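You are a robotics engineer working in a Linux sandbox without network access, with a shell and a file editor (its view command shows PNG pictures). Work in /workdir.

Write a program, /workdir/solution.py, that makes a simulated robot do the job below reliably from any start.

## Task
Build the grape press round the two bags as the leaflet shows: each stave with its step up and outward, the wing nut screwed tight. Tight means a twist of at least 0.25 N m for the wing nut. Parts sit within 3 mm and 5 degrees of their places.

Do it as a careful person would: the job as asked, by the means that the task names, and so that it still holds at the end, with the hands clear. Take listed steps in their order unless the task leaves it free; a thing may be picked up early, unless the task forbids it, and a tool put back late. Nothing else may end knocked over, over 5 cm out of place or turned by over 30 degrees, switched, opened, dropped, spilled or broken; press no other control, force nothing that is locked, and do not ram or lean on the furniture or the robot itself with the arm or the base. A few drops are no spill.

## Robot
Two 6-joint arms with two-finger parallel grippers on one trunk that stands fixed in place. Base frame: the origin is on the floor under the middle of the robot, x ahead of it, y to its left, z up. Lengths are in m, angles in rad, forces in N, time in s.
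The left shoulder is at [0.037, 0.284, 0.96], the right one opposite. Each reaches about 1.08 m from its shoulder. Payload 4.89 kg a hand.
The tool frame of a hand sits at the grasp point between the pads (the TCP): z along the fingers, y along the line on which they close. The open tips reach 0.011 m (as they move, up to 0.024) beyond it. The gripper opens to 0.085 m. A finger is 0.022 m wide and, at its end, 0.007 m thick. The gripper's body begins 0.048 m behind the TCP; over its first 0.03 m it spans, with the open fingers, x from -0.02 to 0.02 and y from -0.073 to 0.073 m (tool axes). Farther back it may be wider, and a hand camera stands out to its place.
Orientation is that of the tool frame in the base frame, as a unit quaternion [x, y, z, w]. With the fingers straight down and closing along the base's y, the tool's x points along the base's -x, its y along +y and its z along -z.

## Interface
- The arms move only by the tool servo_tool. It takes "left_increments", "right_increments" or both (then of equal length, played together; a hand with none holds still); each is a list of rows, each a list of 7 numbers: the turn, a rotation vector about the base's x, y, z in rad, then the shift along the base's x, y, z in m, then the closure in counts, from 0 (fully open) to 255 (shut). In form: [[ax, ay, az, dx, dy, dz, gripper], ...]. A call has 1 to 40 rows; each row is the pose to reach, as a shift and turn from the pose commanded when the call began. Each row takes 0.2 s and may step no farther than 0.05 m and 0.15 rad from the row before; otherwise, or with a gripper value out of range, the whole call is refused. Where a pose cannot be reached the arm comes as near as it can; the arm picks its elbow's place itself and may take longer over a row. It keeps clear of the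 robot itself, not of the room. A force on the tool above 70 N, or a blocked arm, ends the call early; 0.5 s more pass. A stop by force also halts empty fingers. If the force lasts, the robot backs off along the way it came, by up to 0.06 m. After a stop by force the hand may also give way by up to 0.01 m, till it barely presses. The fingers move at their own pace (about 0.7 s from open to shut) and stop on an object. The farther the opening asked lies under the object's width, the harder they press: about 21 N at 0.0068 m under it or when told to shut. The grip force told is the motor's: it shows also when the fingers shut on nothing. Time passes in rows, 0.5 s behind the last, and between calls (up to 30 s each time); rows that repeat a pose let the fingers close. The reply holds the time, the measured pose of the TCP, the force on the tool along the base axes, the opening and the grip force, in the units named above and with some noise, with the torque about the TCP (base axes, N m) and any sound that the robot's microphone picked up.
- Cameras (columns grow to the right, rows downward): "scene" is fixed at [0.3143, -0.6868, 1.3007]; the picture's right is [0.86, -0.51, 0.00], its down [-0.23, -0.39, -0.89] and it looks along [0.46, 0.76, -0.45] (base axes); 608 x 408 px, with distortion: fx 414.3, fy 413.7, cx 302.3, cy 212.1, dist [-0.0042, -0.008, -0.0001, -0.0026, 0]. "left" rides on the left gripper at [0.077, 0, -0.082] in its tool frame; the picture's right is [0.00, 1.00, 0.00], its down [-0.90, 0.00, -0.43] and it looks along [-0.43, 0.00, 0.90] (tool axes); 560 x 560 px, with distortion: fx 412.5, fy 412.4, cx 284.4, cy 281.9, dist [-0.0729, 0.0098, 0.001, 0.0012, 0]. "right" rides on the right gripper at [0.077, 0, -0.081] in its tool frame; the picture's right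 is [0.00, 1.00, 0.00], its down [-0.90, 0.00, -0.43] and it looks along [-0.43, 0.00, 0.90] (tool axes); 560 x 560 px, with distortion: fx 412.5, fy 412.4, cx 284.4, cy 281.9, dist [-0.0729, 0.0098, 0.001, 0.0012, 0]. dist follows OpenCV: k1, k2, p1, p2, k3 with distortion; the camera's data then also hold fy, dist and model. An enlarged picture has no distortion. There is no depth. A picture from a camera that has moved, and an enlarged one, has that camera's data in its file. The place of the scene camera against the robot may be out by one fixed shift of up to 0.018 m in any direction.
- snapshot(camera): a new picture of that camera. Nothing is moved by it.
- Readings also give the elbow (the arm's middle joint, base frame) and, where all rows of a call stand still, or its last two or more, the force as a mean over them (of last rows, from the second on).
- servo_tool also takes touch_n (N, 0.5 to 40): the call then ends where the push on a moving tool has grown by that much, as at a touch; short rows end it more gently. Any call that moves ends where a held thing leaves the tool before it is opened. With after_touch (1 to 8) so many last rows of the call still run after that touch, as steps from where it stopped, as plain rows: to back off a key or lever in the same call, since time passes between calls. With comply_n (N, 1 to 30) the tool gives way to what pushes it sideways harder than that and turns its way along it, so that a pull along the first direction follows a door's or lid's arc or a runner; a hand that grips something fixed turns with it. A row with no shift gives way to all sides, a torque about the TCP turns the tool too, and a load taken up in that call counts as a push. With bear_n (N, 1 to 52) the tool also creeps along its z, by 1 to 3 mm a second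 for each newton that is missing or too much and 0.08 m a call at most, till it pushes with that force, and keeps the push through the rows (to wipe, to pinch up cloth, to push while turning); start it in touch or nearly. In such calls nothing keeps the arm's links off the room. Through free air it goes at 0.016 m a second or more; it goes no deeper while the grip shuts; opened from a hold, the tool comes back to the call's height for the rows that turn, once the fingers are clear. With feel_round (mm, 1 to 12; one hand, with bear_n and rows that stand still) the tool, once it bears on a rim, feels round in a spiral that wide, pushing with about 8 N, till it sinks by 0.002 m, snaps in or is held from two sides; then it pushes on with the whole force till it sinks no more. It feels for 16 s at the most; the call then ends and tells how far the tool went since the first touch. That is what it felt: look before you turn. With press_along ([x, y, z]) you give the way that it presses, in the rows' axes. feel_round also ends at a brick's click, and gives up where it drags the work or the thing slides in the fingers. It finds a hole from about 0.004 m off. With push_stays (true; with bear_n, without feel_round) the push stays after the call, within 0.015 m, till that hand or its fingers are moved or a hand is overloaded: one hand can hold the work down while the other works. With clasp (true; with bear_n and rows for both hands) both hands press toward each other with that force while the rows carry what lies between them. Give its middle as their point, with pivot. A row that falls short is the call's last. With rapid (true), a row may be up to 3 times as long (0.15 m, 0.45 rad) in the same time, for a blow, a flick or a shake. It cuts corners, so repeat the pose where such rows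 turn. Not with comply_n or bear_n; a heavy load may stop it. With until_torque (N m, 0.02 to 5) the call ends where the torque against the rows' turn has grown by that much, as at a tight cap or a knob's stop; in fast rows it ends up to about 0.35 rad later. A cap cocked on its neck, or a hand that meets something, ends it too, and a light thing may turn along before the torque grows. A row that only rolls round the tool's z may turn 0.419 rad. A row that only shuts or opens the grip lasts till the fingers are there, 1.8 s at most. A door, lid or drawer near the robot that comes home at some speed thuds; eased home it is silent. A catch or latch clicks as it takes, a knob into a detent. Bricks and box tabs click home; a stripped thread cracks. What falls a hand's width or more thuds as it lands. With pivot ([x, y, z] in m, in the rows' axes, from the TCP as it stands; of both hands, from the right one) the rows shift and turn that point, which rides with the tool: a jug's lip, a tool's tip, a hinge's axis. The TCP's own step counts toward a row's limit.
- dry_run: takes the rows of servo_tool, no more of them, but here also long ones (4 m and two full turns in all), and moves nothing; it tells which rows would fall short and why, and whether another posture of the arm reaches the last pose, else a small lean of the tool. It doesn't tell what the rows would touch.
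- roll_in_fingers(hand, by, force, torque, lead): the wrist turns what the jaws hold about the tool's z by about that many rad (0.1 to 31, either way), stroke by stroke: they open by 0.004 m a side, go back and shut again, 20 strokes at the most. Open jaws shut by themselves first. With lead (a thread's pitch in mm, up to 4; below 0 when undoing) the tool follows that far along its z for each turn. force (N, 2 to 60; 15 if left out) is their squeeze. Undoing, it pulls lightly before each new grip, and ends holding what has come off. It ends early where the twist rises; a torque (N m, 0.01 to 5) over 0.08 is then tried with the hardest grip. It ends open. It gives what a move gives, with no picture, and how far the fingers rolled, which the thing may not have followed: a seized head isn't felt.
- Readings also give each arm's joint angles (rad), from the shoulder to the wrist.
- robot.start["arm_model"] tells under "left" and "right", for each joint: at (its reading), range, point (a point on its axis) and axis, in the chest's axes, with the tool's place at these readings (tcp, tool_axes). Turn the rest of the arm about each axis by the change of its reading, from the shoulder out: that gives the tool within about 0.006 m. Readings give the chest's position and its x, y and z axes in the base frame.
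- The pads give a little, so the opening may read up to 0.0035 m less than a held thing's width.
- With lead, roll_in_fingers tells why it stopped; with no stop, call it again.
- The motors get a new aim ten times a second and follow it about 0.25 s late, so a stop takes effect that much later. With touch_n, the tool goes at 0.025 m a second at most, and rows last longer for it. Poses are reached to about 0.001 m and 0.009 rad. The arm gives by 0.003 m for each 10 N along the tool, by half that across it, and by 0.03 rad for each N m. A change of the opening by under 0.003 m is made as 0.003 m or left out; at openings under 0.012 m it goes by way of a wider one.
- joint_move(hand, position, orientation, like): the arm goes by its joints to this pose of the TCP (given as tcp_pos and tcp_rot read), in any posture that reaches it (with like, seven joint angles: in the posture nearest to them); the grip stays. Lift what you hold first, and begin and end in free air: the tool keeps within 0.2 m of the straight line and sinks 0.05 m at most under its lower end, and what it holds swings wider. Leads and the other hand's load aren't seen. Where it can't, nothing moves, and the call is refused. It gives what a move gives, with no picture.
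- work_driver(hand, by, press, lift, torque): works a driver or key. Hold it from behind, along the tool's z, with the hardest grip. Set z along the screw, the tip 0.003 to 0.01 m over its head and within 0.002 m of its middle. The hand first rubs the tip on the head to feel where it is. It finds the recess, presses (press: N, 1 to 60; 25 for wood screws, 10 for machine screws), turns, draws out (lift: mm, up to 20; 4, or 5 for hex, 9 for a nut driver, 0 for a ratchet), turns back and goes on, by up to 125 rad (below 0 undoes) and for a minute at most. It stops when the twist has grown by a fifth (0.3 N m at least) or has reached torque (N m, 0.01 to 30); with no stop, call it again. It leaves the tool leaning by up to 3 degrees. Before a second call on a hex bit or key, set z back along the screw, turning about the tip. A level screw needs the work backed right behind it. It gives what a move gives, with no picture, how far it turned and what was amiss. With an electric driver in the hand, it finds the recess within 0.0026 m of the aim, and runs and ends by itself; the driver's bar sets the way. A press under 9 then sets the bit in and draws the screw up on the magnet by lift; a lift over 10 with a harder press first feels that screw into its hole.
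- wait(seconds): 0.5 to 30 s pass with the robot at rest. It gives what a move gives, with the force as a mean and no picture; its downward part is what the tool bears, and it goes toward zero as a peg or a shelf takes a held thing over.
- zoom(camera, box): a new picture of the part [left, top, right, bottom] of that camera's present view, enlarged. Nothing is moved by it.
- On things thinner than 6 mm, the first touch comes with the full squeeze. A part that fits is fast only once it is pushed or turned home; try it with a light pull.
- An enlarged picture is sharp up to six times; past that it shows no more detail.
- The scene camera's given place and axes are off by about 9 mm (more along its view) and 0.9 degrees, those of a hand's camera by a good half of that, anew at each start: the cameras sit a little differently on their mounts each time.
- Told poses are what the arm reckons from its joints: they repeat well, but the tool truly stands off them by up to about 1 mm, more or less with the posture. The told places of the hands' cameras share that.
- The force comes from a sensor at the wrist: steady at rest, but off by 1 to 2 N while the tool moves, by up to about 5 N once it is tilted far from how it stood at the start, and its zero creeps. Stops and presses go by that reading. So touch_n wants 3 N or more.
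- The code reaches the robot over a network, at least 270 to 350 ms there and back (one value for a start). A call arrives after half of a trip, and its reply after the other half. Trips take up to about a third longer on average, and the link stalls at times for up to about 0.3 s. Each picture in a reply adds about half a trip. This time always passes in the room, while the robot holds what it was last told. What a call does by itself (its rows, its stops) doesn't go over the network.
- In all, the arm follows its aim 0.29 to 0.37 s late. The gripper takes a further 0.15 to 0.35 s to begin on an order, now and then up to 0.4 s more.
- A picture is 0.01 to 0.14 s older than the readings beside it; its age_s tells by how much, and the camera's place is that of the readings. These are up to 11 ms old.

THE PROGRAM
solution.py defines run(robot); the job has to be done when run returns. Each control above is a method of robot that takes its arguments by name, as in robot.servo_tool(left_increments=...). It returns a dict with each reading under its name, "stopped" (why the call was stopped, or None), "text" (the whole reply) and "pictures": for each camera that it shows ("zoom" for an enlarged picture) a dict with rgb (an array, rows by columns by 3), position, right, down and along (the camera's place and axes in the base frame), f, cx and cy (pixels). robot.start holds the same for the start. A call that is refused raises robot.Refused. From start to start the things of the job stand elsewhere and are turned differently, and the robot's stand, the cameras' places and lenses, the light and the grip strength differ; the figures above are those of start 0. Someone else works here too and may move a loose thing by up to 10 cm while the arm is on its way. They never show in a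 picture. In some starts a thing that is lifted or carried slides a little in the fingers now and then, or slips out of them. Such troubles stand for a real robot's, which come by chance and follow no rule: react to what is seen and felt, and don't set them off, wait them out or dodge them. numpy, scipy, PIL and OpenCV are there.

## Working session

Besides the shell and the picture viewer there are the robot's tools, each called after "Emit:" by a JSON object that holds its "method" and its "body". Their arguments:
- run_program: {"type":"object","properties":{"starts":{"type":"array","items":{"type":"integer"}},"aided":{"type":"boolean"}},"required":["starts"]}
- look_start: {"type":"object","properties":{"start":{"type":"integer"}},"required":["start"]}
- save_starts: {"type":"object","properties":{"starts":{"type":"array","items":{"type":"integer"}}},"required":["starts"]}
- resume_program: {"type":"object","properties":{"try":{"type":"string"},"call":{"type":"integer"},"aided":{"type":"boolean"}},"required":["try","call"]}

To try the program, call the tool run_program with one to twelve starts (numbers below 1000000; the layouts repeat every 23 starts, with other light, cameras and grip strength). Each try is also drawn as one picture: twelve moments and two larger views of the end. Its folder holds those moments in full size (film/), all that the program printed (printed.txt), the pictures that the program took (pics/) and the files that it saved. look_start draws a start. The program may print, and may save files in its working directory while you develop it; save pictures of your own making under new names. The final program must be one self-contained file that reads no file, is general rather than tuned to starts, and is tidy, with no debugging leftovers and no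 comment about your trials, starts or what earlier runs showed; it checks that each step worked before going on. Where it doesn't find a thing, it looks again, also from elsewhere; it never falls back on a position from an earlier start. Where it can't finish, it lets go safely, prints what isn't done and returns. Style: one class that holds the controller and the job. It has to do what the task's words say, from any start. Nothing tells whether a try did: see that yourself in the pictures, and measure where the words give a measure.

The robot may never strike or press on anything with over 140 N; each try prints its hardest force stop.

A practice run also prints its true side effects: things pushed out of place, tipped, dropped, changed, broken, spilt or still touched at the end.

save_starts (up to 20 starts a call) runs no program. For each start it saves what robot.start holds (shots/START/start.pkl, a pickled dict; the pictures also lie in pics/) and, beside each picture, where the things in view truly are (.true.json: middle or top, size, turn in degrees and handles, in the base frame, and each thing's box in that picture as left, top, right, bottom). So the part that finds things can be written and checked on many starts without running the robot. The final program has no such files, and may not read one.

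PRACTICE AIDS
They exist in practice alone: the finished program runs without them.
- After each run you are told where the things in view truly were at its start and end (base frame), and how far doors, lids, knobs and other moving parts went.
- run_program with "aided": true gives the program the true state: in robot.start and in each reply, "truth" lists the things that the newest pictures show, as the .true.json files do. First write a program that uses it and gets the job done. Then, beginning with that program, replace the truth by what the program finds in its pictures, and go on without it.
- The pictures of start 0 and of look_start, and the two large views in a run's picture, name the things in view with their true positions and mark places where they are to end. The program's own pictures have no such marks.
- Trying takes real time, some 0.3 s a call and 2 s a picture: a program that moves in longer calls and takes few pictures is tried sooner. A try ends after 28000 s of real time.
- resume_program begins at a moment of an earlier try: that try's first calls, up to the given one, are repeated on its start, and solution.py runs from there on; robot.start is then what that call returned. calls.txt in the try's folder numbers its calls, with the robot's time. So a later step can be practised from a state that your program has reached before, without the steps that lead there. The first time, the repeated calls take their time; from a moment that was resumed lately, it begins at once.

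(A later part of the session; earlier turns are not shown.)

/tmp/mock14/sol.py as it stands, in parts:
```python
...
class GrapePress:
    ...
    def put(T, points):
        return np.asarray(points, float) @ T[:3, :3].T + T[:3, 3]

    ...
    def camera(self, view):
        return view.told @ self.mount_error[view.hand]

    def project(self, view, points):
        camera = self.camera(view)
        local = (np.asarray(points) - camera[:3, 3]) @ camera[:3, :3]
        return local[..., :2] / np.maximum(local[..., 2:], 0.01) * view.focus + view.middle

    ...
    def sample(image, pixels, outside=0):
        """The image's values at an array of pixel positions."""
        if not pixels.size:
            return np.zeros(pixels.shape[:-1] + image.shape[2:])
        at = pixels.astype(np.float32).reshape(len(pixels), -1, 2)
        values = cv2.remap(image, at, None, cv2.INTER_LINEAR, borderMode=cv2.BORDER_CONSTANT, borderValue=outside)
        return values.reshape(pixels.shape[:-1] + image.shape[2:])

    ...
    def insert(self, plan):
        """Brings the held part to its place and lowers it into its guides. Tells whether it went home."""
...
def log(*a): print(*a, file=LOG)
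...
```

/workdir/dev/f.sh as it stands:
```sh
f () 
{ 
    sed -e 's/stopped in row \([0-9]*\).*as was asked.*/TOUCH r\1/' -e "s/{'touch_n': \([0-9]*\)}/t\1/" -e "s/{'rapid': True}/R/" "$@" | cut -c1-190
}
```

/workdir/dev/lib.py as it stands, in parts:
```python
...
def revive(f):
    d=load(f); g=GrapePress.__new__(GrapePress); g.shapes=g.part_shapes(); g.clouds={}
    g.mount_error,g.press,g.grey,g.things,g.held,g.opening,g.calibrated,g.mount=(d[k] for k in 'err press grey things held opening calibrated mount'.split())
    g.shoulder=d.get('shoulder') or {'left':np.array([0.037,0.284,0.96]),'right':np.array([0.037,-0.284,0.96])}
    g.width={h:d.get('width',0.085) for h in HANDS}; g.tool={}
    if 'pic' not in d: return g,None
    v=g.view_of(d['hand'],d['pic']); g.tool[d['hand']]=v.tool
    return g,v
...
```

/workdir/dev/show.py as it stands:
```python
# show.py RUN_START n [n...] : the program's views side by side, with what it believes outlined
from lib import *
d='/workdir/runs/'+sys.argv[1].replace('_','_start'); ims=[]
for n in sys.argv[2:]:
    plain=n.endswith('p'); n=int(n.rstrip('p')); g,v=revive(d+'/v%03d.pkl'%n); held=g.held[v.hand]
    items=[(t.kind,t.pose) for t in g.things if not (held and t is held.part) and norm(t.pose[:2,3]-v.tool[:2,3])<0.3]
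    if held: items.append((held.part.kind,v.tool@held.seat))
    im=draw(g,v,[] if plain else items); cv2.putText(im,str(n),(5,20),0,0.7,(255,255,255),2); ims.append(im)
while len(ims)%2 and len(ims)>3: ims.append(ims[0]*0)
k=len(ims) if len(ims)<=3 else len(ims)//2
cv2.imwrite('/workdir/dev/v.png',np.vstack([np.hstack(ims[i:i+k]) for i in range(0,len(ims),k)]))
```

View /workdir/dev/v.png

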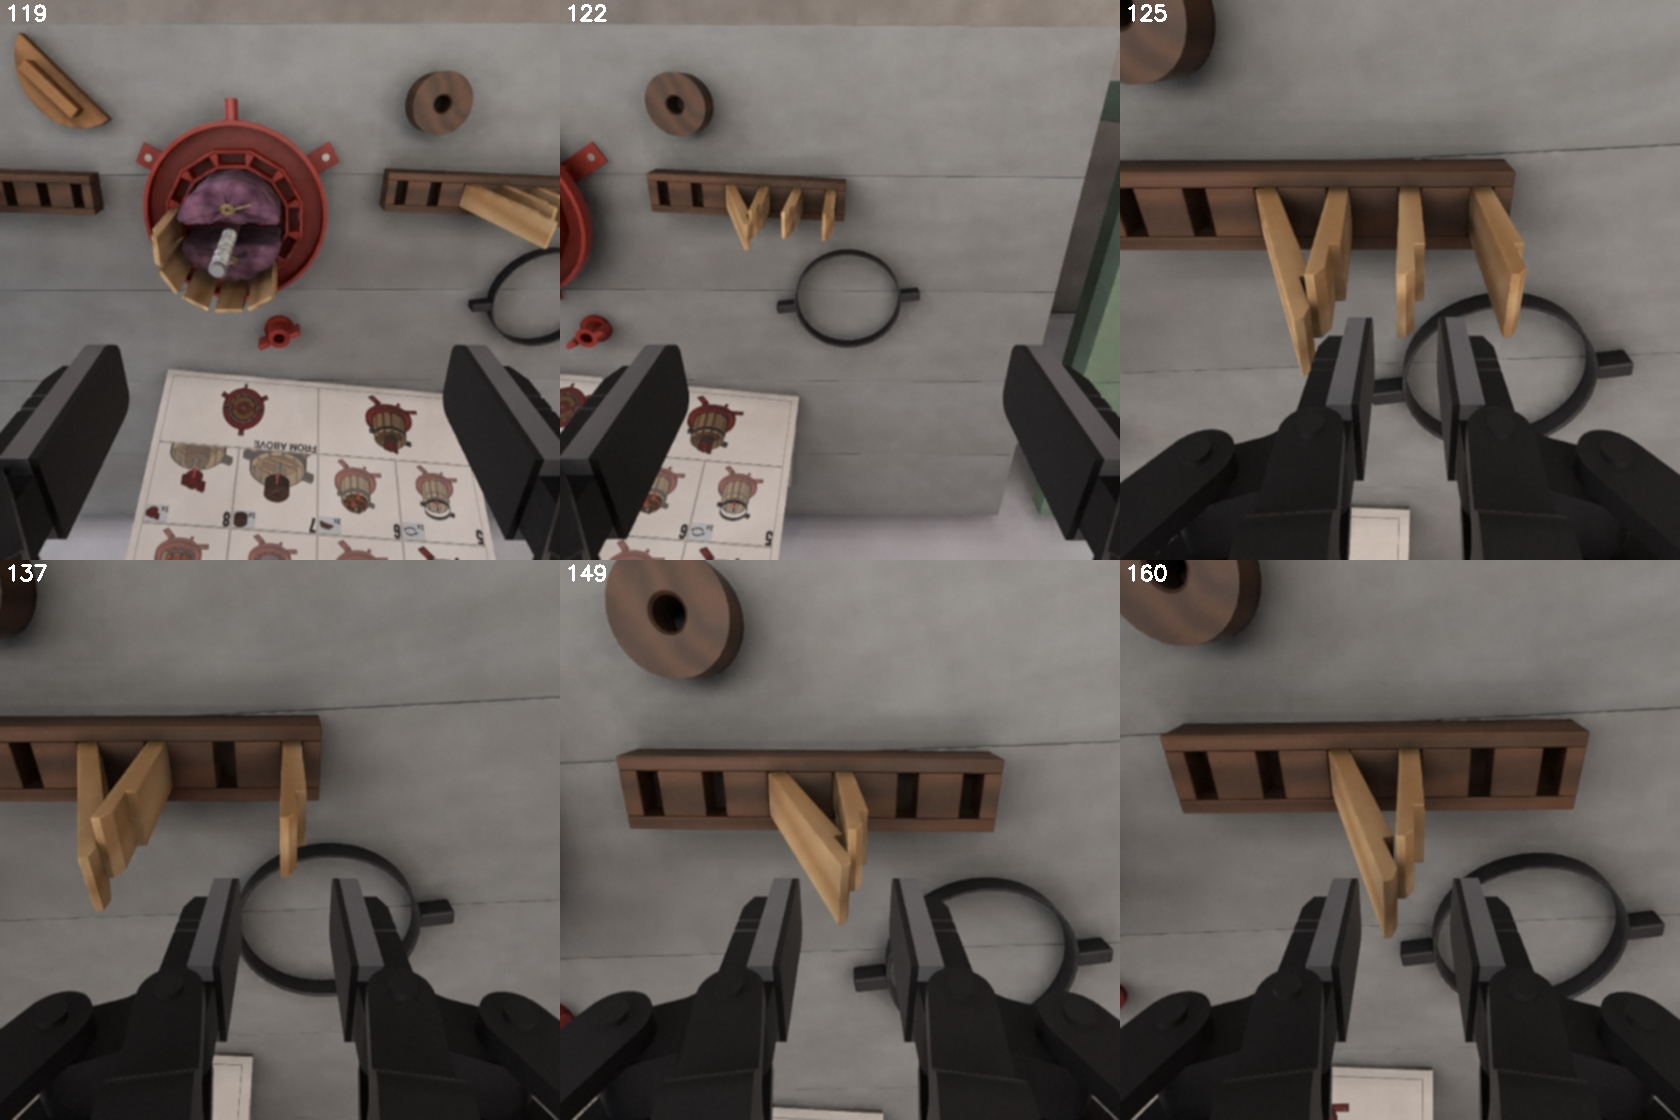

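```bash
cd /workdir; . dev/f.sh; f runs/013_start5/log.txt | sed -n '/TAKE #30/,/TAKE #138/p' | grep -v "press v" | awk 'NR<16 || (NR>26 && NR<38) || (NR>52 && NR<62) || NR>76' | cut -c1-200; grep -m2 "blocked" runs/013_start5/log.txt | cut -c100-420; f runs/013_start14/log.txt | sed -n '/TAKE #30/,/TAKE #51/p' | grep -v " R " | cut -c1-170
```

```text
TAKE #30 bag [938.  26.] left cost 12.0 bite [29. 22. 56.] lean 34 slant -0 to d[ 0.  0. 34.] r[  0.   0. 180.]
  #31 63.2s l R z111.5 miss [ 0.2  0.3 -0.3] [ 0.   0.  -0.1] F [0.3 1.5 0. ] T [-18.   9.  -6.] w60.5 
  #31 63.2s r R z359.4 miss [ 0.4  0.1 -0.6] [ 0.1  0.  -0.1] F [-0.1  0.7 -0.1] T [-9.  1. -1.] w44.9 
  #33 66.7s l t6 z68.8 miss [-0.2 -1.  -0.1] [ 0.   0.  -0.2] F [0.5 1.  0.6] T [-8. 11. -6.] w60.5 
  #34 69.1s l  z69.0  F [0.3 2.  0.6] T [-10.  14.  -9.] w40.0 
  #35 70.8s l  z98.7 miss [-0.1 -0.4 -0.3] [ 0.1 -0.1  0. ] F [ 0.9  1.6 -2.4] T [-14.  14. -12.] w40.0 
  took True moved d[ 1.8 -0.  -0. ] r[0.  0.  1.6] support 0.92
  #36 75.4s l R z268.9 miss [ 1.7 -3.8  4.9] [-0.8 -1.5 -0.9] F [ 5.7 -6.6  5. ] T [-63. -67. -37.] w39.1 
  held v37 d[-0. -0.  0.] r[ 0.  0. -0.] origin [0. 0. 0.] support 0.37
  #38 77.6s l t6 z268.6 miss [  1.8  -2.2 141.1] [-0.6 -1.  -0.6] F [ 0.6  0.5 -1.4] T [-14.   3.   2.] w39.1 TOUCH r3
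  #40 80.1s l t8 z265.8 miss [  2.4  -3.8 164.8] [-1.2 -1.2 -0.7] F [ 0.4 -1.9 -0.5] T [-24.   1.  -4.] w39.1 TOUCH r6
  #41 82.4s l t25 z259.5 miss [  2.9  -7.1 132. ] [-1.  -2.6 -1.1] F [-0.1 -0.6 -0.3] T [-21.   0.  -2.] w39.1 TOUCH r8
  #42 83.6s l  z266.0 miss [ 0.6 -2.6  2. ] [-0.5 -0.8 -0.3] F [ 3.6 -5.5  2.3] T [-38. -35. -23.] w39.1 
  held v43 d[-0. -0.  0.] r[ 0.  0. -0.] origin [0. 0. 0.] support 0.38
  #44 85.7s l t6 z265.8 miss [  0.5  -2.3 138.3] [-0.4 -0.2 -0.2] F [-0.2 -0.6 -1.4] T [-5. -6. -4.] w39.1 TOUCH r3
  #59 110.7s l t25 z138.0 miss [-0.4 -2.1 10.5] [ 0.8 -0.3  0.1] F [-11.2  -0.3  18.6] T [31. 60. 31.] w39.1 
  #60 113.8s l  z255.5 miss [ 2.2  1.5 -8.5] [-1.1 -1.  -0.3] F [-0.9  0.7 -1.9] T [-16.   2.  -2.] w39.1 
  held v61 d[ 1.8 -0.1  3.9] r[ 0.2 -1.7 -0.6] origin [ 0.3 -0.1  3.5] support 0.45
  #62 121.7s l t6 z130.1 miss [ 1.3 -0.   0.7] [ 0.2 -0.1  0. ] F [0.  0.9 0.6] T [-18. -10.  -7.] w39.1 
  #64 123.8s l t8 z130.0 miss [ 1.1 -1.6 27.1] [ 0.2 -0.1 -0.1] F [0.9 2.  1.3] T [ -8. -16. -11.] w39.1 TOUCH r4
  #65 125.6s l t25 z130.6 miss [ 0.  -1.   1.2] [ 0.2 -0.3 -0.2] F [2.5 2.5 3.2] T [  1. -14.  -9.] w39.1 
  #66 129.1s l  z264.3 miss [-0.7 -0.  -1.6] [-0.3  0.2  0.1] F [ 0.2  0.4 -2. ] T [-8. -1. -1.] w39.1 
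  held v67 d[-0.4  0.3  0.8] r[ 0.2 -1.3 -0.4] origin [-1.5  0.3  0.5] support 0.48
  #68 136.6s l t6 z129.8 miss [ 0.5 -0.1 -0.1] [-0.3  0.1 -0.1] F [-0.5  0.5 -0.2] T [-16.  -8.  -8.] w39.1 
  #70 139.1s l t8 z127.8 miss [ 1.5  1.  24.4] [ 0.5 -0.2 -0.1] F [-0.1  0.3  2.1] T [ -7. -12.  -7.] w39.1 TOUCH r6
  #71 140.4s l t25 z130.1 miss [-0.2  1.   0.2] [-0.3  0.1 -0. ] F [ 0.   0.6 -1.2] T [-17.  -2.  -3.] w39.1 
  #90 190.1s l t25 z91.0 miss [-1.2 -1.2 13.4] [ 0.3 -0.3  0.3] F [-0.3 -0.7  1.6] T [-2. 15.  1.] w38.9 TOUCH r5
  #91 194.1s l  z267.1 miss [ 0.9  1.  -0.5] [-0.4  0.5 -0.2] F [ 0.8  0.2 -1.1] T [-6. 19.  2.] w38.9 
  held v92 d[-0.2  0.2  0.3] r[ 0.1 -0.7 -0.1] origin [-0.8  0.2  0.1] support 0.64
  #94 204.4s l t6 z90.2 miss [ 0.3 -0.7 12.4] [ 0.2 -0.3 -0.4] F [ 0.6  0.4 -1.4] T [-6. 14. -1.] w38.9 TOUCH r3
  #95 206.2s l t8 z90.1 miss [ 0.3 -0.9 19.3] [ 0.1 -0.4 -0.1] F [-0.1 -0.4  2. ] T [-1. 16.  3.] w38.9 TOUCH r5
  #96 208.2s l t25 z88.7 miss [-2.4 -1.7 10.9] [ 0.4 -0.9  0.2] F [-7.8 -0.6 22.1] T [40. -8. 23.] w38.9 
  #97 212.1s l  z256.1 miss [  2.    2.7 -11.7] [-0.3  1.2 -0. ] F [ 0.7  0.5 -1.5] T [-6. 16. -2.] w38.9 
  held v98 d[ 0.3 -0.1 -0.2] r[-0.1 -0.1  0.2] origin [ 0.  -0.1 -0.3] support 0.64
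  #100 222.8s l t6 z89.1 miss [-0.4 -0.4 11.7] [-0.1  0.1 -0.3] F [ 0.8  0.5 -0.8] T [-12.  21.  -1.] w38.9 TOUCH r5
  #119 280.8s l t8 z81.0 miss [-0.2  0.  12.3] [ 0.2 -0.3  0. ] F [0.6 0.1 0.5] T [-5. 14.  1.] w38.9 TOUCH r5
  #120 282.3s l t25 z80.4 miss [-0.8 -0.8  4.7] [ 0.3 -0.3  0.2] F [-3.5 -0.2  7.7] T [18. -4. 10.] w38.9 
  #121 286.5s l  z261.1 miss [ 1.1  1.5 -4.6] [-0.7  0.9 -0.1] F [ 0.7  0.5 -1.3] T [-8. 17. -3.] w38.9 
  held v122 d[ 1.5 -0.3 -2.8] r[ -0.4 -14.4   1.5] origin [-12.9  -0.6  -9.7] support 0.86
  #124 297.6s l t6 z68.4 miss [-0.1 -0.  -0.5] [ 0.1 -0.  -0.2] F [0.2 0.7 0.2] T [-21.  26.  -5.] w38.9 
  #125 299.7s l t8 z63.4 miss [-0.3 -0.6  1.5] [-0.   0.  -0.1] F [0.8 3.5 4.3] T [-20.  32.  -4.] w38.9 
  #126 303.2s l  z107.1 miss [-0.2  0.5 -1.3] [-0. -0.  0.] F [0.8 1.  1.8] T [-14.  21.  -6.] w45.3 
TAKE #126 bag [701. -71.] right cost 6.5 bite [29. 22. 56.] lean 7 slant 0 to d[ 0.  0. 34.] r[  0.   0. 180.]
  #127 304.9s r R z340.6 miss [-124.1 -288.5  220.9] [ -2.5   6.2 -39. ] F [ 0.9  0.4 -0.1] T [-5. 13. -1.] w60.0 stopped in row 3 (left hand): the arm was blocked (arm near the other arm); 
  #127 304.9s l R z147.0 miss [ 134.9 -476.2 -213. ] [  62.9   25.2 -121. ] F [0.9 0.8 2.9] T [-22.  30.  -2.] w45.3 stopped in row 3 (left hand): the arm was blocked (arm near the other arm
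  #131 312.5s r t6 z287.6 miss [ -95.3 -227.6  219.8] [ -1.7   4.9 -29.2] F [ 0.  -0.4  0.7] T [5. 1. 0.] w60.0  right hand out of reach, approached as far as the arm can: row 1 (row 1: the 
  #132 314.7s r  z332.7 miss [-0.2  0.1  0.1] [ 0. -0.  0.] F [ 0.   0.2 -0.1] T [-4.  0. -2.] w60.0 
  took False moved d[ 2.2  2.5 -0. ] r[-0.   0.  -1.8] support 0.60
  #133 318.3s l R z389.8 miss [-0.9  1.1 -0.2] [0.3 0.3 0.1] F [ 0.4 -0.1 -0.8] T [ 1.  4. -1.] w85.1 
  #133 318.3s r R z389.9 miss [ 0.3  0.2 -0.1] [0.  0.3 0.1] F [ 0.4 -0.2 -0.2] T [ 3.  8. -1.] w84.9 
  #136 321.6s l R z389.4 miss [ 0.2  0.  -0.6] [-0.1  0.  -0.1] F [ 0.  -0.5 -0.2] T [ 8.  0. -1.] w85.1 
  #136 321.6s r R z390.3 miss [ 0.  -0.5  0.3] [0.1 0.3 0.2] F [ 0.2  0.1 -0.3] T [-1.  5. -2.] w84.9 
FOUND #138 {'rack': 2, 'board': 2, 'block': 1, 'bag': 2, 'hoop': 1, 'nut': 1, 'stave': 12}
TAKE #138 bag [697. -72.] right cost 6.6 bite [29. 22. 56.] lean 7 slant -0 to d[ 0.  0. 34.] r[  0.   0. 180.]
TAKE #306 board [697.  86.] left cost 4.5 bite [24. 20. 21.] lean 7 slant -0 to d[  0.   0. 102.] r[0. 0. 0.]
  #307 713.8s l R z105.3 miss [ 0.8 -0.9 -0.3] [-0.3  0.1 -0. ] F [ 0.2 -0.7  0.6] T [11.  1. -2.] w32.4 
  #309 718.1s l t6 z38.6 miss [-0.2  0.5 -0.6] [-0.  -0.3 -0.1] F [ 0.1 -0.6  0.4] T [10. -2. -2.] w32.4 
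  #310 719.7s l  z38.8  F [ 0.  -0.4  0.5] T [ 5. -4. -2.] w12.0 
  #311 721.5s l  z69.4 miss [0.1 0.  0.6] [-0. -0.  0.] F [ 0.4 -0.4 -0.4] T [ 7.  2. -3.] w12.0 
  took True moved d[ 0.1 -0.2  0. ] r[-0.  -0.   0.6] support 0.96
  #312 725.6s l R z233.5 miss [ 0.  -0.7 -0.3] [ 0.  -0.1 -0.2] F [ 0.2  0.  -0.1] T [ 2.  1. -4.] w12.0 
  held v313 d[-0.2  0.4  0.8] r[-0.1  0.4 -0. ] origin [-0.   0.4  0.6] support 0.90
  #314 729.3s l t6 z186.9 miss [-0.2  0.3  0.3] [0.1 0.2 0.2] F [ 0.7 -0.1  0.3] T [ 5.  8. -5.] w12.0 
  #316 733.6s l t8 z141.1 miss [-0.4 -0.6  1.5] [-0.3  0.1  0.2] F [-0.2  0.7  3.9] T [-17.   6.  -6.] w12.0 
  #317 736.5s l  z183.8 miss [ 0.   0.1 -2.3] [ 0.4  0.1 -0. ] F [ 0.8 -0.6  0. ] T [ 9. 10. -5.] w16.8 
  seated 0.88 d[-0.1 -0.4 -0.8] r[-0.1  0.2  0.1]
TAKE #318 board [ 729. -332.] right cost 4.4 bite [24. 18. 21.] lean 10 slant 0 to d[  0.   0. 102.] r[  0.   0. 180.]
  #319 740.6s r R z105.7 miss [ 0.2 -0.6 -0.3] [ 0.  -0.  -0.1] F [-1.   0.3 -0.2] T [ -5. -14.  -1.] w32.0 
  #319 740.6s l R z359.3 miss [-0.4 -0.9 -0.7] [-0.3 -0.  -0.2] F [ 1.1 -0.4 -0.2] T [ 9. 13. -3.] w16.8 
  #321 744.9s r t6 z40.0 miss [-0.  -0.2  0.5] [ 0.  -0.   0.2] F [-0.9  1.4  0. ] T [-19. -13.  -3.] w32.0 
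  #322 746.5s r  z40.0  F [-1.2  1.1 -0.1] T [-14. -17.  -3.] w12.0 
  #323 748.2s r  z69.3 miss [ 0.1 -0.1 -0.7] [ 0. -0.  0.] F [-1.1  0.9 -1. ] T [-13. -15.  -4.] w12.0 
  took True moved d[ 0.2 -0.5 -0. ] r[ 0.  -0.  -0.3] support 1.00
  #324 752.2s r R z235.2 miss [-0.3 -0.1  0.2] [ 0.1 -0.2 -0.1] F [-0.3  0.2 -0.7] T [-3. -5. -1.] w12.0 
  held v325 d[-0.4 -0.   0.1] r[ 0.   0.6 -0.1] origin [-0.2 -0.   0.2] support 0.93
  #326 755.8s r t6 z186.8 miss [ 0.9 -0.8 -0.2] [-0.1  0.  -0.1] F [-0.6  0.7 -1. ] T [-9. -8. -3.] w12.0 
  #328 760.4s r t8 z141.9 miss [ 1.  -0.2  1.9] [-0.2 -0.  -0.1] F [-0.6  0.9  0.3] T [-13. -10.  -2.] w12.0 TOUCH r14
  #329 763.1s r  z187.0 miss [ 0.2 -0.3  0.1] [0.  0.1 0.5] F [-0.6  0.6 -0.8] T [-5. -8. -4.] w16.8 
  seated 0.96 d[-0.1 -0.1 -0.3] r[0.3 0.  0.2]
TAKE #330 block [848. 579.] left cost 1.4 bite [-0. -0. 20.] lean 0 slant -0 to d[  0.   0. 130.] r[0. 0. 0.]
  #331 767.6s l R z104.2 miss [-0.5 -0.3 -0.2] [ 0.2  0.3 -0.3] F [ 0.8 -0.5  0. ] T [ 9. 10. -3.] w78.4 
  #331 767.6s r R z359.6 miss [ 0.5  0.2 -0.4] [ 0.  -0.1 -0.2] F [-0.4  0.7 -0.5] T [-9. -4. -1.] w16.8 
  #333 772.3s l t6 z28.6 miss [ 0.2 -0.4  0.1] [ 0.1 -0.5  0.2] F [ 0.4 -0.6  0.7] T [12.  6. -3.] w78.4 
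  #334 774.7s l  z28.6  F [ 0.2 -0.8  1. ] T [13.  4. -3.] w58.0 
  #335 776.6s l  z58.6 miss [0.6 0.4 0. ] [ 0. -0. -0.] F [ 0.2 -0.6 -0.3] T [11.  0. -4.] w58.0 
  took True moved d[-0.7  0.2 -0. ] r[-0. -0. -0.] support 0.99
  #336 780.3s l R z229.3 miss [-0.6  0.1 -0.3] [-0.1  0.2  0. ] F [0.3 0.2 0. ] T [-2.  3. -4.] w58.0 
  held v337 d[0.2 0.3 1. ] r[-0.  -0.2 -0. ] origin [0.1 0.3 1. ] support 0.87
  #338 782.9s l t6 z215.7 miss [ 0.3 -0.1  0.1] [-0.1  0.   0.2] F [ 0.9 -0.8  0.3] T [12. 11. -2.] w58.0 
  #340 787.5s l t8 z158.7 miss [ 0.  -0.3  1.1] [ 0.  -0.2 -0.3] F [ 1.1 -0.7  2. ] T [ 7.  9. -3.] w58.0 
  #341 789.9s l  z202.4 miss [-0.3  0.1 -1.3] [0. 0. 0.] F [ 1.  -0.2 -0.3] T [ 5. 14. -4.] w63.3 
  seated 0.80 d[-0.  -0.1 -0.4] r[ 0.  -0.   0.4]
TAKE #342 nut [653. 191.] left cost 1.8 bite [ 0.  0. 17.] lean 0 slant 0 to d[  0.   0. 170.] r[ 0.  0. 60.]
  #343 793.6s l R z98.1 miss [ 0.1  0.  -0.1] [ 0.   0.3 -0. ] F [ 0.6 -0.3  1.2] T [ 5.  7. -3.] w40.5 
  #345 798.0s l t6 z31.0 miss [-0.4  0.   0.1] [ 0.3 -0.1 -0.3] F [ 0.5 -0.2  0.6] T [ 4.  6. -2.] w40.5 
  #346 799.6s l  z30.9  F [ 0.6 -0.2  0.7] T [ 2.  7. -3.] w28.8 
  #347 801.4s l  z60.6 miss [ 0.  -0.1 -0.3] [-0.  0. -0.] F [ 0.5 -0.5 -1.5] T [10.  5. -4.] w28.8 
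  took True moved d[-0.3 -0.4 -0. ] r[-0.  -0.  -0.3] support 0.95
  #348 804.6s l R z231.4 miss [ 0.3 -0.4 -0.5] [0.3 0.1 0.3] F [ 0.3 -0.5 -1.5] T [ 8.  1. -4.] w28.8 
  held v349 d[0.5 0.4 0.6] r[ 0.2  0.6 -0.3] origin [0.6 0.3 0.6] support 0.80
  #350 807.1s l t6 z217.6 miss [-0.   0.6  0.1] [-0.6  0.1  0.1] F [ 0.7 -0.6 -1. ] T [10.  8. -3.] w28.8 
  #352 810.4s l t8 z201.6 miss [0.1 0.1 2.1] [ 0.2  0.1 -0.4] F [ 0.9 -0.9 -1.3] T [15.  9. -2.] w28.8 TOUCH r8
  #353 814.9s l {'bear_n': 3, 'until_torque': 0.35} z200.9 miss [ 0.6  0.1 -0.7] [-0.1 -0.   0.3] F [2.5 0.5 1.8] T [23. -8.  1.] w28.8 
  #354 816.6s l  z199.2  F [ 0.5 -0.3  0.3] T [ 6.  5. -3.] w72.5 
  #355 819.9s l R z200.3 miss [ 0.5 -0.8  0.1] [ 0.1 -0.1  0.1] F [ 0.3 -0.4 -0.1] T [ 7.  2. -3.] w72.5 
  #357 822.8s l  z201.0 miss [-0.7 -0.4  0.5] [ 0.  -0.1  0.2] F [ 1.5 -3.1 -0.5] T [ 8. 10. -2.] w28.8 
  nut True d[ -0.7  -0.2 169.7] r[  0.    0.  -76.8] roll 0.41
  #358 828.2s l {'bear_n': 3, 'until_torque': 0.35} z200.2 miss [ 2.6  0.8 -0.8] [-0.  -0.5 -0.2] F [ 7.4 -1.7  1.9] T [ 22. -22.   2.] w28.8 
  #359 830.6s l  z200.2  F [-0.2 -0.5  0.6] T [ 8. -5. -3.] w72.5 
  #360 833.8s l R z198.6 miss [-1.9 -0.7 -1.1] [ 0.1 -0.2  0.2] F [ 0.9 -1.2  0.5] T [20. 10. -3.] w72.5 
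  #362 836.4s l  z199.9 miss [-0.7 -0.6  0.2] [ 0.  -0.2 -0.2] F [ 2.2 -3.   0.6] T [ 8.  8. -4.] w28.8 
  nut True d[ -0.7  -0.1 168.8] r[ -0.   -0.  106.9] roll 0.47
  #363 842.0s l {'bear_n': 3, 'until_torque': 0.35} z198.8 miss [ 2.6  0.9 -1.1] [-0.1 -0.4  0. ] F [ 6.5 -1.5  3.2] T [  9. -22.   0.] w28.8 
  #364 844.8s l  z198.8  F [ 0.5 -0.8  0.1] T [13.  5. -4.] w72.5 
  #365 848.1s l R z197.0 miss [-2.2 -0.3 -1.6] [ 0.2 -0.3  0.4] F [ 0.7 -0.5  0.1] T [ 8.  8. -1.] w72.5 
  #367 850.8s l  z199.3 miss [-0.6 -0.2  0.5] [-0.4  0.1  0.1] F [ 1.3 -3.1 -0.1] T [ 5.  3. -2.] w28.8 
  nut True d[ -0.9  -0.1 168. ] r[  0.   -0.  -77.3] roll 0.40
  #368 856.1s l {'bear_n': 3, 'until_torque': 0.35} z198.2 miss [ 2.6  0.5 -1.1] [-0.2 -0.5 -0.2] F [ 8.7 -2.   1.8] T [ 6. -7.  1.] w28.8 
  #369 858.6s l  z198.1  F [ 0.1 -0.4  0.3] T [ 8. -2. -3.] w72.0 
  #370 861.7s l R z196.0 miss [-2.3 -0.5 -1.7] [-0.  -0.7  0.2] F [ 0.7 -1.   0.3] T [16.  7. -4.] w72.5 
  #372 864.3s l  z198.4 miss [-0.2 -0.   0.5] [-0.   0.1 -0. ] F [ 0.2 -1.8  0.4] T [ 8.  0. -5.] w28.8 
  nut True d[ -0.7  -0.3 167. ] r[ -0.   -0.  106.4] roll 0.46
  #373 869.7s l {'bear_n': 3, 'until_torque': 0.35} z197.3 miss [ 1.7  0.5 -1.1] [ 0.1 -0.3  0.2] F [6.2 0.4 2.1] T [ 23. -15.   3.] w28.8 
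  #374 871.9s l  z197.2  F [ 0.1 -1.2  0.2] T [18. -1. -3.] w72.0 
  #375 875.1s l R z195.3 miss [-1.3 -0.4 -1.5] [ 0.5 -0.   0.3] F [ 0.5 -1.   0.4] T [16.  5. -3.] w72.0 
  #377 877.7s l  z196.9 miss [-0.3 -0.4 -0.2] [-0.2 -0.2  0.1] F [0.9 0.  0.1] T [ 5.  7. -2.] w28.8 
  nut True d[ -0.8  -0.2 166.3] r[  0.   -0.  -71.1] roll 0.51
  #378 883.3s l {'bear_n': 3, 'until_torque': 0.35} z195.8 miss [ 1.7  0.5 -1.1] [-0.1 -0.5 -0. ] F [ 6.8 -1.3  2.6] T [ 1. -2.  1.] w28.8 
  #379 885.6s l  z195.9  F [ 0.3 -1.2  0.1] T [18.  2. -3.] w72.5 
  #380 888.9s l R z194.4 miss [-1.1 -0.5 -1.6] [-0.2 -0.6 -0. ] F [ 0.5 -0.6  0.3] T [10.  6. -4.] w72.5 
  #382 891.7s l  z196.3 miss [-0.6 -0.7 -0. ] [0.1 0.1 0.1] F [ 0.6 -1.8  0. ] T [ 6. -2. -3.] w28.8 
  nut True d[ -0.8   0.  165.4] r[ -0.   -0.  105.2] roll 0.45
  #383 897.1s l {'bear_n': 3, 'until_torque': 0.35} z195.5 miss [ 2.3  1.  -0.8] [-0.1 -0.4 -0.2] F [11.  -0.9  1.5] T [22. -7.  1.] w28.8 
  #384 899.4s l  z195.4  F [ 0.5 -0.8  0. ] T [12.  6. -3.] w72.5 
  #385 902.5s l R z194.1 miss [-2.  -0.6 -1.4] [ 0.2 -0.3  0.1] F [ 0.8 -0.7  0.1] T [12. 10. -3.] w72.9 
  #387 905.0s l  z195.2 miss [-1.  -0.4  0. ] [-0.   0.   0.2] F [ 0.6 -0.9  0.6] T [0. 3. 0.] w28.8 
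  nut True d[ -0.5  -0.4 164.3] r[  0.   -0.  -72.3] roll 0.49
  #388 910.7s l {'bear_n': 3, 'until_torque': 0.35} z194.1 miss [ 2.8  0.8 -1.1] [ 0.  -0.3  0.1] F [9.1 0.3 2.7] T [ -1. -19.   3.] w28.8 
  #389 912.9s l  z194.1  F [ 0.7 -0.7  0. ] T [11.  9. -2.] w72.5 
  #390 916.2s l R z192.7 miss [-2.5 -0.8 -1.4] [ 0.2 -0.3  0.4] F [ 0.8 -0.6  0.4] T [10. 10. -4.] w72.5 
  #392 919.0s l  z194.0 miss [-0.6 -0.2 -0.4] [-0.1 -0.  -0.3] F [ 1.  -0.6 -0.3] T [ 6. 10. -4.] w28.8 
  nut True d[ -0.6  -0.3 163.5] r[ -0.  -0. 103.] roll 0.40
  #393 924.3s l {'bear_n': 3, 'until_torque': 0.35} z193.0 miss [ 2.1  0.4 -1. ] [-0.1 -0.4  0.2] F [ 7.  -0.8  1.3] T [ -2. -17.   2.] w28.8 
  #394 926.9s l  z193.0  F [ 0.4 -0.7  0. ] T [11.  5. -3.] w72.5 
  #395 930.1s l R z192.2 miss [-1.5 -0.5 -1.2] [-0.1 -0.2  0.4] F [ 0.6 -1.   0.3] T [14.  8. -2.] w72.5 
  #397 932.6s l  z193.1 miss [ 0.   0.  -0.3] [-0.2 -0.3 -0. ] F [ 1.9 -3.  -0.1] T [ 5.  9. -3.] w28.8 
  nut True d[ -0.8  -0.3 162.5] r[  0.   -0.  -73.2] roll 0.47
  #398 940.7s l {'bear_n': 3, 'until_torque': 0.35} z192.8 miss [ 0.6  0.9 -0.3] [-0.  -0.2 -0.1] F [3.9 0.2 2.9] T [ 5. 15.  2.] w28.8 
  #399 947.5s l {'bear_n': 3, 'until_torque': 0.32999999999999996} z191.9 miss [ 0.4  0.6 -0.9] [-0.1 -0.5  0.3] F [5.  1.5 3.5] T [ -6. -13.   1.] w28.8 
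  #400 949.7s l  z191.7  F [ 0.5 -0.3 -0.3] T [ 6.  5. -4.] w72.5 
  #401 952.9s l R z191.2 miss [-1.3 -1.4 -1. ] [-0.1 -0.2 -0. ] F [ 1.  -0.6  0.6] T [10. 13. -2.] w72.5 
  #403 955.7s l  z192.2 miss [-0.2 -0.1 -0.2] [-0.2 -0.3 -0.2] F [ 1.6 -3.1  0.6] T [ 7. 13. -3.] w28.8 
  nut True d[ -0.9  -0.3 161.5] r[ -0.   -0.  104.3] roll 0.43
  #404 963.7s l {'bear_n': 3, 'until_torque': 0.35} z191.4 miss [ 0.8  0.9 -0.8] [-0.  -0.3  0.4] F [3.7 0.1 3.1] T [11.  0.  2.] w28.8 
  #405 970.3s l {'bear_n': 3, 'until_torque': 0.32999999999999996} z191.0 miss [ 0.7  0.8 -0.4] [ 0.  -0.5 -0. ] F [3.9 3.3 2.7] T [29. -5.  2.] w28.8 
  #406 972.4s l  z190.9  F [ 0.5 -0.8  0.1] T [12.  6. -2.] w72.5 
  #407 975.6s l R z189.9 miss [-1.  -1.2 -1.3] [ 0.1 -0.2 -0.1] F [ 0.7 -0.4  0.7] T [ 8.  9. -2.] w72.9 
  #409 978.3s l  z191.7 miss [-0.1 -0.6 -0. ] [ 0.1 -0.1 -0. ] F [1.2 0.6 0.2] T [ 9. 23. -2.] w28.8 
  nut True d[ -0.9  -0.  160.9] r[  0.  -0. -76.] roll 0.43
  #410 986.2s l {'bear_n': 3, 'until_torque': 0.35} z191.3 miss [ 0.8  1.3 -0.4] [0.4 0.  0.3] F [4.  4.  2.3] T [23.  2.  3.] w28.8 
  #411 992.8s l {'bear_n': 3, 'until_torque': 0.31999999999999995} z190.7 miss [ 0.1  1.3 -0.6] [ 0.2 -0.3 -0. ] F [6.2 4.8 1.7] T [13.  0.  1.] w28.8 
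  #412 995.0s l  z190.6  F [ 0.5 -0.8  0.2] T [12.  6. -3.] w72.5 
  #413 998.3s l R z189.5 miss [-0.7 -2.8 -1.2] [ 0.3 -0.7 -0.1] F [ 1.5 -0.9 -0.1] T [15. 20. -1.] w72.5 
  #415 1000.9s l  z190.1 miss [-0.5 -0.5 -0.5] [-0.2  0.1  0. ] F [ 2.6 -2.6  0. ] T [10. -2. -7.] w28.8 
  nut True d[ -0.9  -0.1 159.7] r[ -0.   -0.  103.7] roll 0.42
  #416 1006.5s l {'bear_n': 3, 'until_torque': 0.35} z189.3 miss [ 0.   1.5 -0.8] [ 0.  -0.5 42.2] F [ 2.8 -0.9  0.6] T [ 12.  16. -32.] w28.1 stopped in row 22 (left hand): the torque grew 
TIGHT False -0.2  -0.115, 0.0, 1.789, 1.676, 1.571, -0.25]
right_elbow: [0.014, -0.4011, 1.3821]
chest position: [-0.0001, -0.0001, 0.96]
chest axes: [[1.0, 0.0, 0.0], [0.0, 1.0, 0.0], [0.0, 0.0, 1.0]]
stops so far: 1
  #418 1010.8s l  z234.5 miss [0.  0.3 0.2] [-0.  -0.   0.1] F [ 1.5 -0.3 -0.1] T [ 6. 19. -4.] w72.5 
  seated 0.32 d[ 0.4 -0.6  0.2] r[-0.2 -0.1 -0.3]
 -0.1] T [-5. 13. -1.] w60.0 stopped in row 3 (left hand): the arm was blocked (arm near the other arm); the commanded pose is now the measured one left hand out of reach, approached as far as the arm can: row 3 (row 3: the arm would meet the other arm; short by 0.014 m and 0.0 rad) right hand out of reach, approached a
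8 2.9] T [-22.  30.  -2.] w45.3 stopped in row 3 (left hand): the arm was blocked (arm near the other arm); the commanded pose is now the measured one left hand out of reach, approached as far as the arm can: row 3 (row 3: the arm would meet the other arm; short by 0.014 m and 0.0 rad) right hand out of reach, approache
TAKE #30 bag [ 759. -110.] left cost 23.7 bite [29. 22. 56.] lean 15 slant 14 to d[ 0.  0. 34.] r[  0.   0. 180.]
  #33 76.4s l t6 z152.5 miss [-5.7 14.3 85. ] [-0.5 -0.3  2.4] F [0.7 0.5 0.7] T [-7. 10.  1.] w52.4  left hand out of reach, approached as far as the arm can: row 18 (ro
  #34 78.5s l  z198.0 miss [-0.2  0.4  0.5] [ 0. -0. -0.] F [ 0.2  0.2 -0.1] T [ 0. -1. -2.] w52.4 
  took False moved d[-1.3  0.1 -0. ] r[-0.  0. -0.] support 0.98
FOUND #40 {'rack': 2, 'board': 2, 'block': 1, 'bag': 2, 'hoop': 1, 'nut': 1, 'stave': 11}
TAKE #40 bag [ 760. -110.] left cost 23.7 bite [29. 22. 56.] lean 15 slant 14 to d[ 0.  0. 34.] r[  0.   0. 180.]
  #43 102.9s l t6 z68.8 miss [ 0.1 -0.5  1.3] [ 0.1 -0.1 -0.1] F [0.5 0.2 0.6] T [-1.  7.  0.] w52.4 
  #44 105.3s l  z68.8  F [-0.4  0.2  0.8] T [-2.  6.  0.] w43.5 
  #45 107.9s l  z113.6 miss [-0.2  0.1 -0.2] [ 0. -0. -0.] F [0.3 0.2 0.5] T [-2.  5. -2.] w51.7 
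  took False moved d[-0.1 -0.2 -0. ] r[0.  0.  1.1] support 0.86
FOUND #51 {'rack': 2, 'board': 1, 'block': 1, 'bag': 2, 'hoop': 1, 'nut': 1, 'stave': 11}
TAKE #51 bag [ 762. -108.] left cost 23.7 bite [29. 22. 56.] lean 15 slant 14 to d[ 0.  0. 34.] r[  0.   0. 180.]
```

```bash
cd /workdir/dev; rm -f v.png; python3 show.py 013_5 32 37 61 86 122 128
```

```text
(no output)
```

View /workdir/dev/v.png

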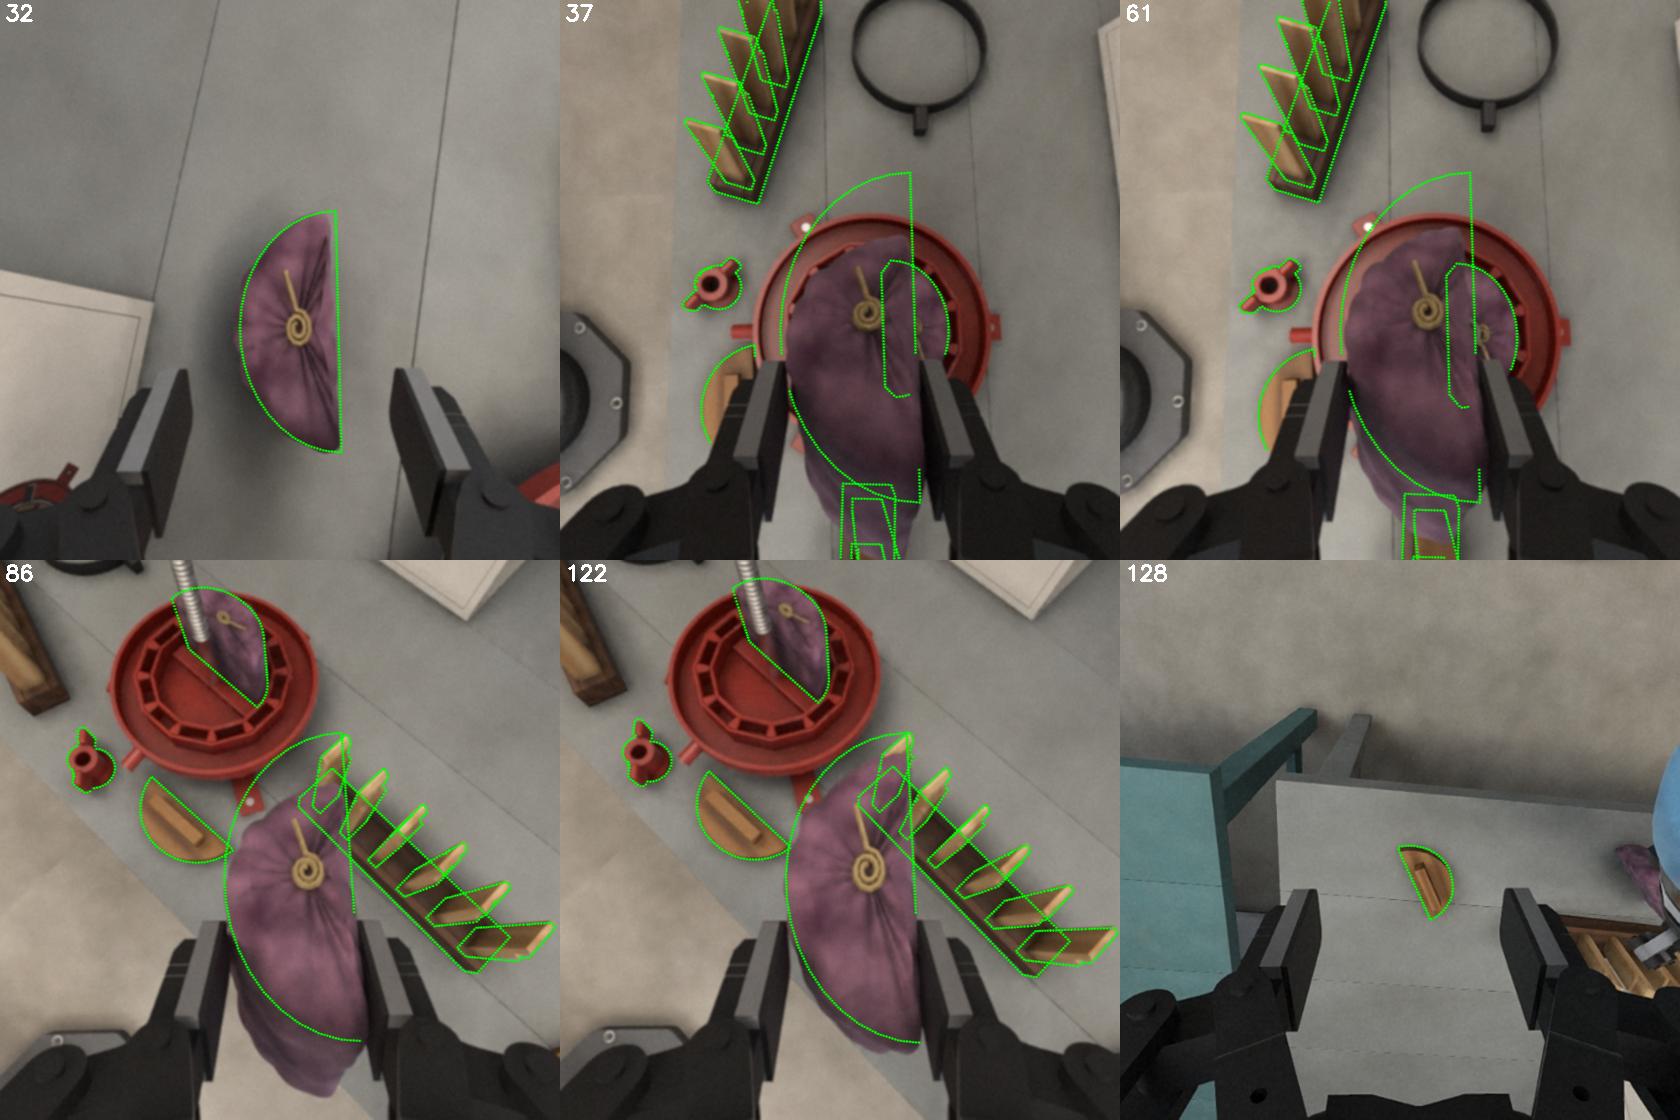

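```bash
cd /workdir; grep -h "out of reach" runs/013_start*/log.txt | sed 's/.*\] w[0-9.]* //' | cut -c1-260 | sort | uniq -c | head -5; cd dev; cat > /tmp/c.py <<'EOF'
import glob,re,numpy as np
A=[]
for f in glob.glob('/workdir/runs/013_start*/log.txt'):
    prev=None
    for l in open(f):
        m=re.match(r'\s+#(\d+) \S+ (\w) (.*?)z[\d.]+ miss \[(.*?)\] \[(.*?)\] F \[(.*?)\]',l)
        if not re.match(r'\s+#',l): continue
        cur=None
        if m and 'stopped' not in l and 'bear' not in l:
            v=np.array([float(x) for x in (m.group(4)+' '+m.group(5)).split()])
            if abs(v).max()<2: cur=(m.group(2),v,m.group(3))
        if cur and prev and cur[0]==prev[0] and 'rapid' in prev[2] and "6" in cur[2]: A.append(np.r_[prev[1],cur[1]])
        prev=cur
A=np.array(A); print(len(A),A.mean(0).round(2),A.std(0).round(2),[round(np.corrcoef(A[:,i],A[:,i+6])[0,1],2) for i in range(6)])
EOF
python3 /tmp/c.py
cat > /tmp/r.py <<'EOF'
import sys; sys.path.insert(0,'/workdir/dev')
from lib import *
g,_=revive('/workdir/runs/013_start1/s018.pkl'); ims=[]
for n in sorted(glob.glob('/workdir/runs/013_start1/v01[0-8].pkl'))[:4]:
    h,v=revive(n); h.mount_error=g.mount_error
    x,y=np.meshgrid(np.arange(-0.02,0.02,1e-4),np.arange(-0.055,0.055,2e-4)); row=[]
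    for z in (0.044,):
        im=h.sample(v.rgb,h.project(v,h.put(g.press[v.hand],np.dstack([x,y,x*0+z])))); im=np.clip(im*1.6,0,255).astype(np.uint8)[...,::-1].copy()
        for k in range(-20,21,5): cv2.line(im,(200+k*10,0),(200+k*10,14),(0,255,0))
        cv2.putText(im,str(np.round((h.camera(v)[:3,3]-g.press[v.hand][:3,3])*1000)),(5,40),0,0.6,(255,255,255)); ims.append(im)
cv2.imwrite('/workdir/dev/v.png',np.hstack(ims))
EOF
rm -f v.png; python3 /tmp/r.py; grep -h -A13 "TAKE.*bag" ../runs/013_start*/log.txt | grep seated | awk '{$1="";print}' | tr -d '[]dr' | awk '{printf "(%s %s|%s) ",$2,$3,$7}'
```

```text
      2  left hand out of reach, approached as far as the arm can: row 11 (row 11: the arm would meet the other arm; short by 0.044 m and 0.122 rad)
      1  left hand out of reach, approached as far as the arm can: row 18 (row 18: the arm would meet the other arm; short by 0.007 m and 0.0 rad)
      2  right hand out of reach, approached as far as the arm can: row 1 (row 1: the arm would meet the other arm; short by 0.038 m and 0.105 rad)
      1  right hand out of reach, approached as far as the arm can: row 1 (row 1: the arm would meet the other arm; short by 0.044 m and 0.07 rad)
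      2  right hand out of reach, approached as far as the arm can: row 4 (row 4: the arm would meet the other arm; short by 0.027 m and 0.0 rad)
333 [-0.06  0.03 -0.02 -0.01 -0.02 -0.01  0.14  0.04 -0.02 -0.01 -0.02 -0.02] [0.43 0.5  0.39 0.18 0.19 0.19 0.49 0.45 0.41 0.19 0.19 0.19] [np.float64(-0.18), np.float64(-0.36), np.float64(-0.12), np.float64(-0.21), np.float64(-0.31), np.float64(-0.23)]
(0.3 1.1|0.2) (-0. 1.|0.5) (0.6 0.7|-0.1) (-0.7 0.3|-0.5) (-0.6 0.1|-0.1) (-0.1 -0.1|0.6) 
```

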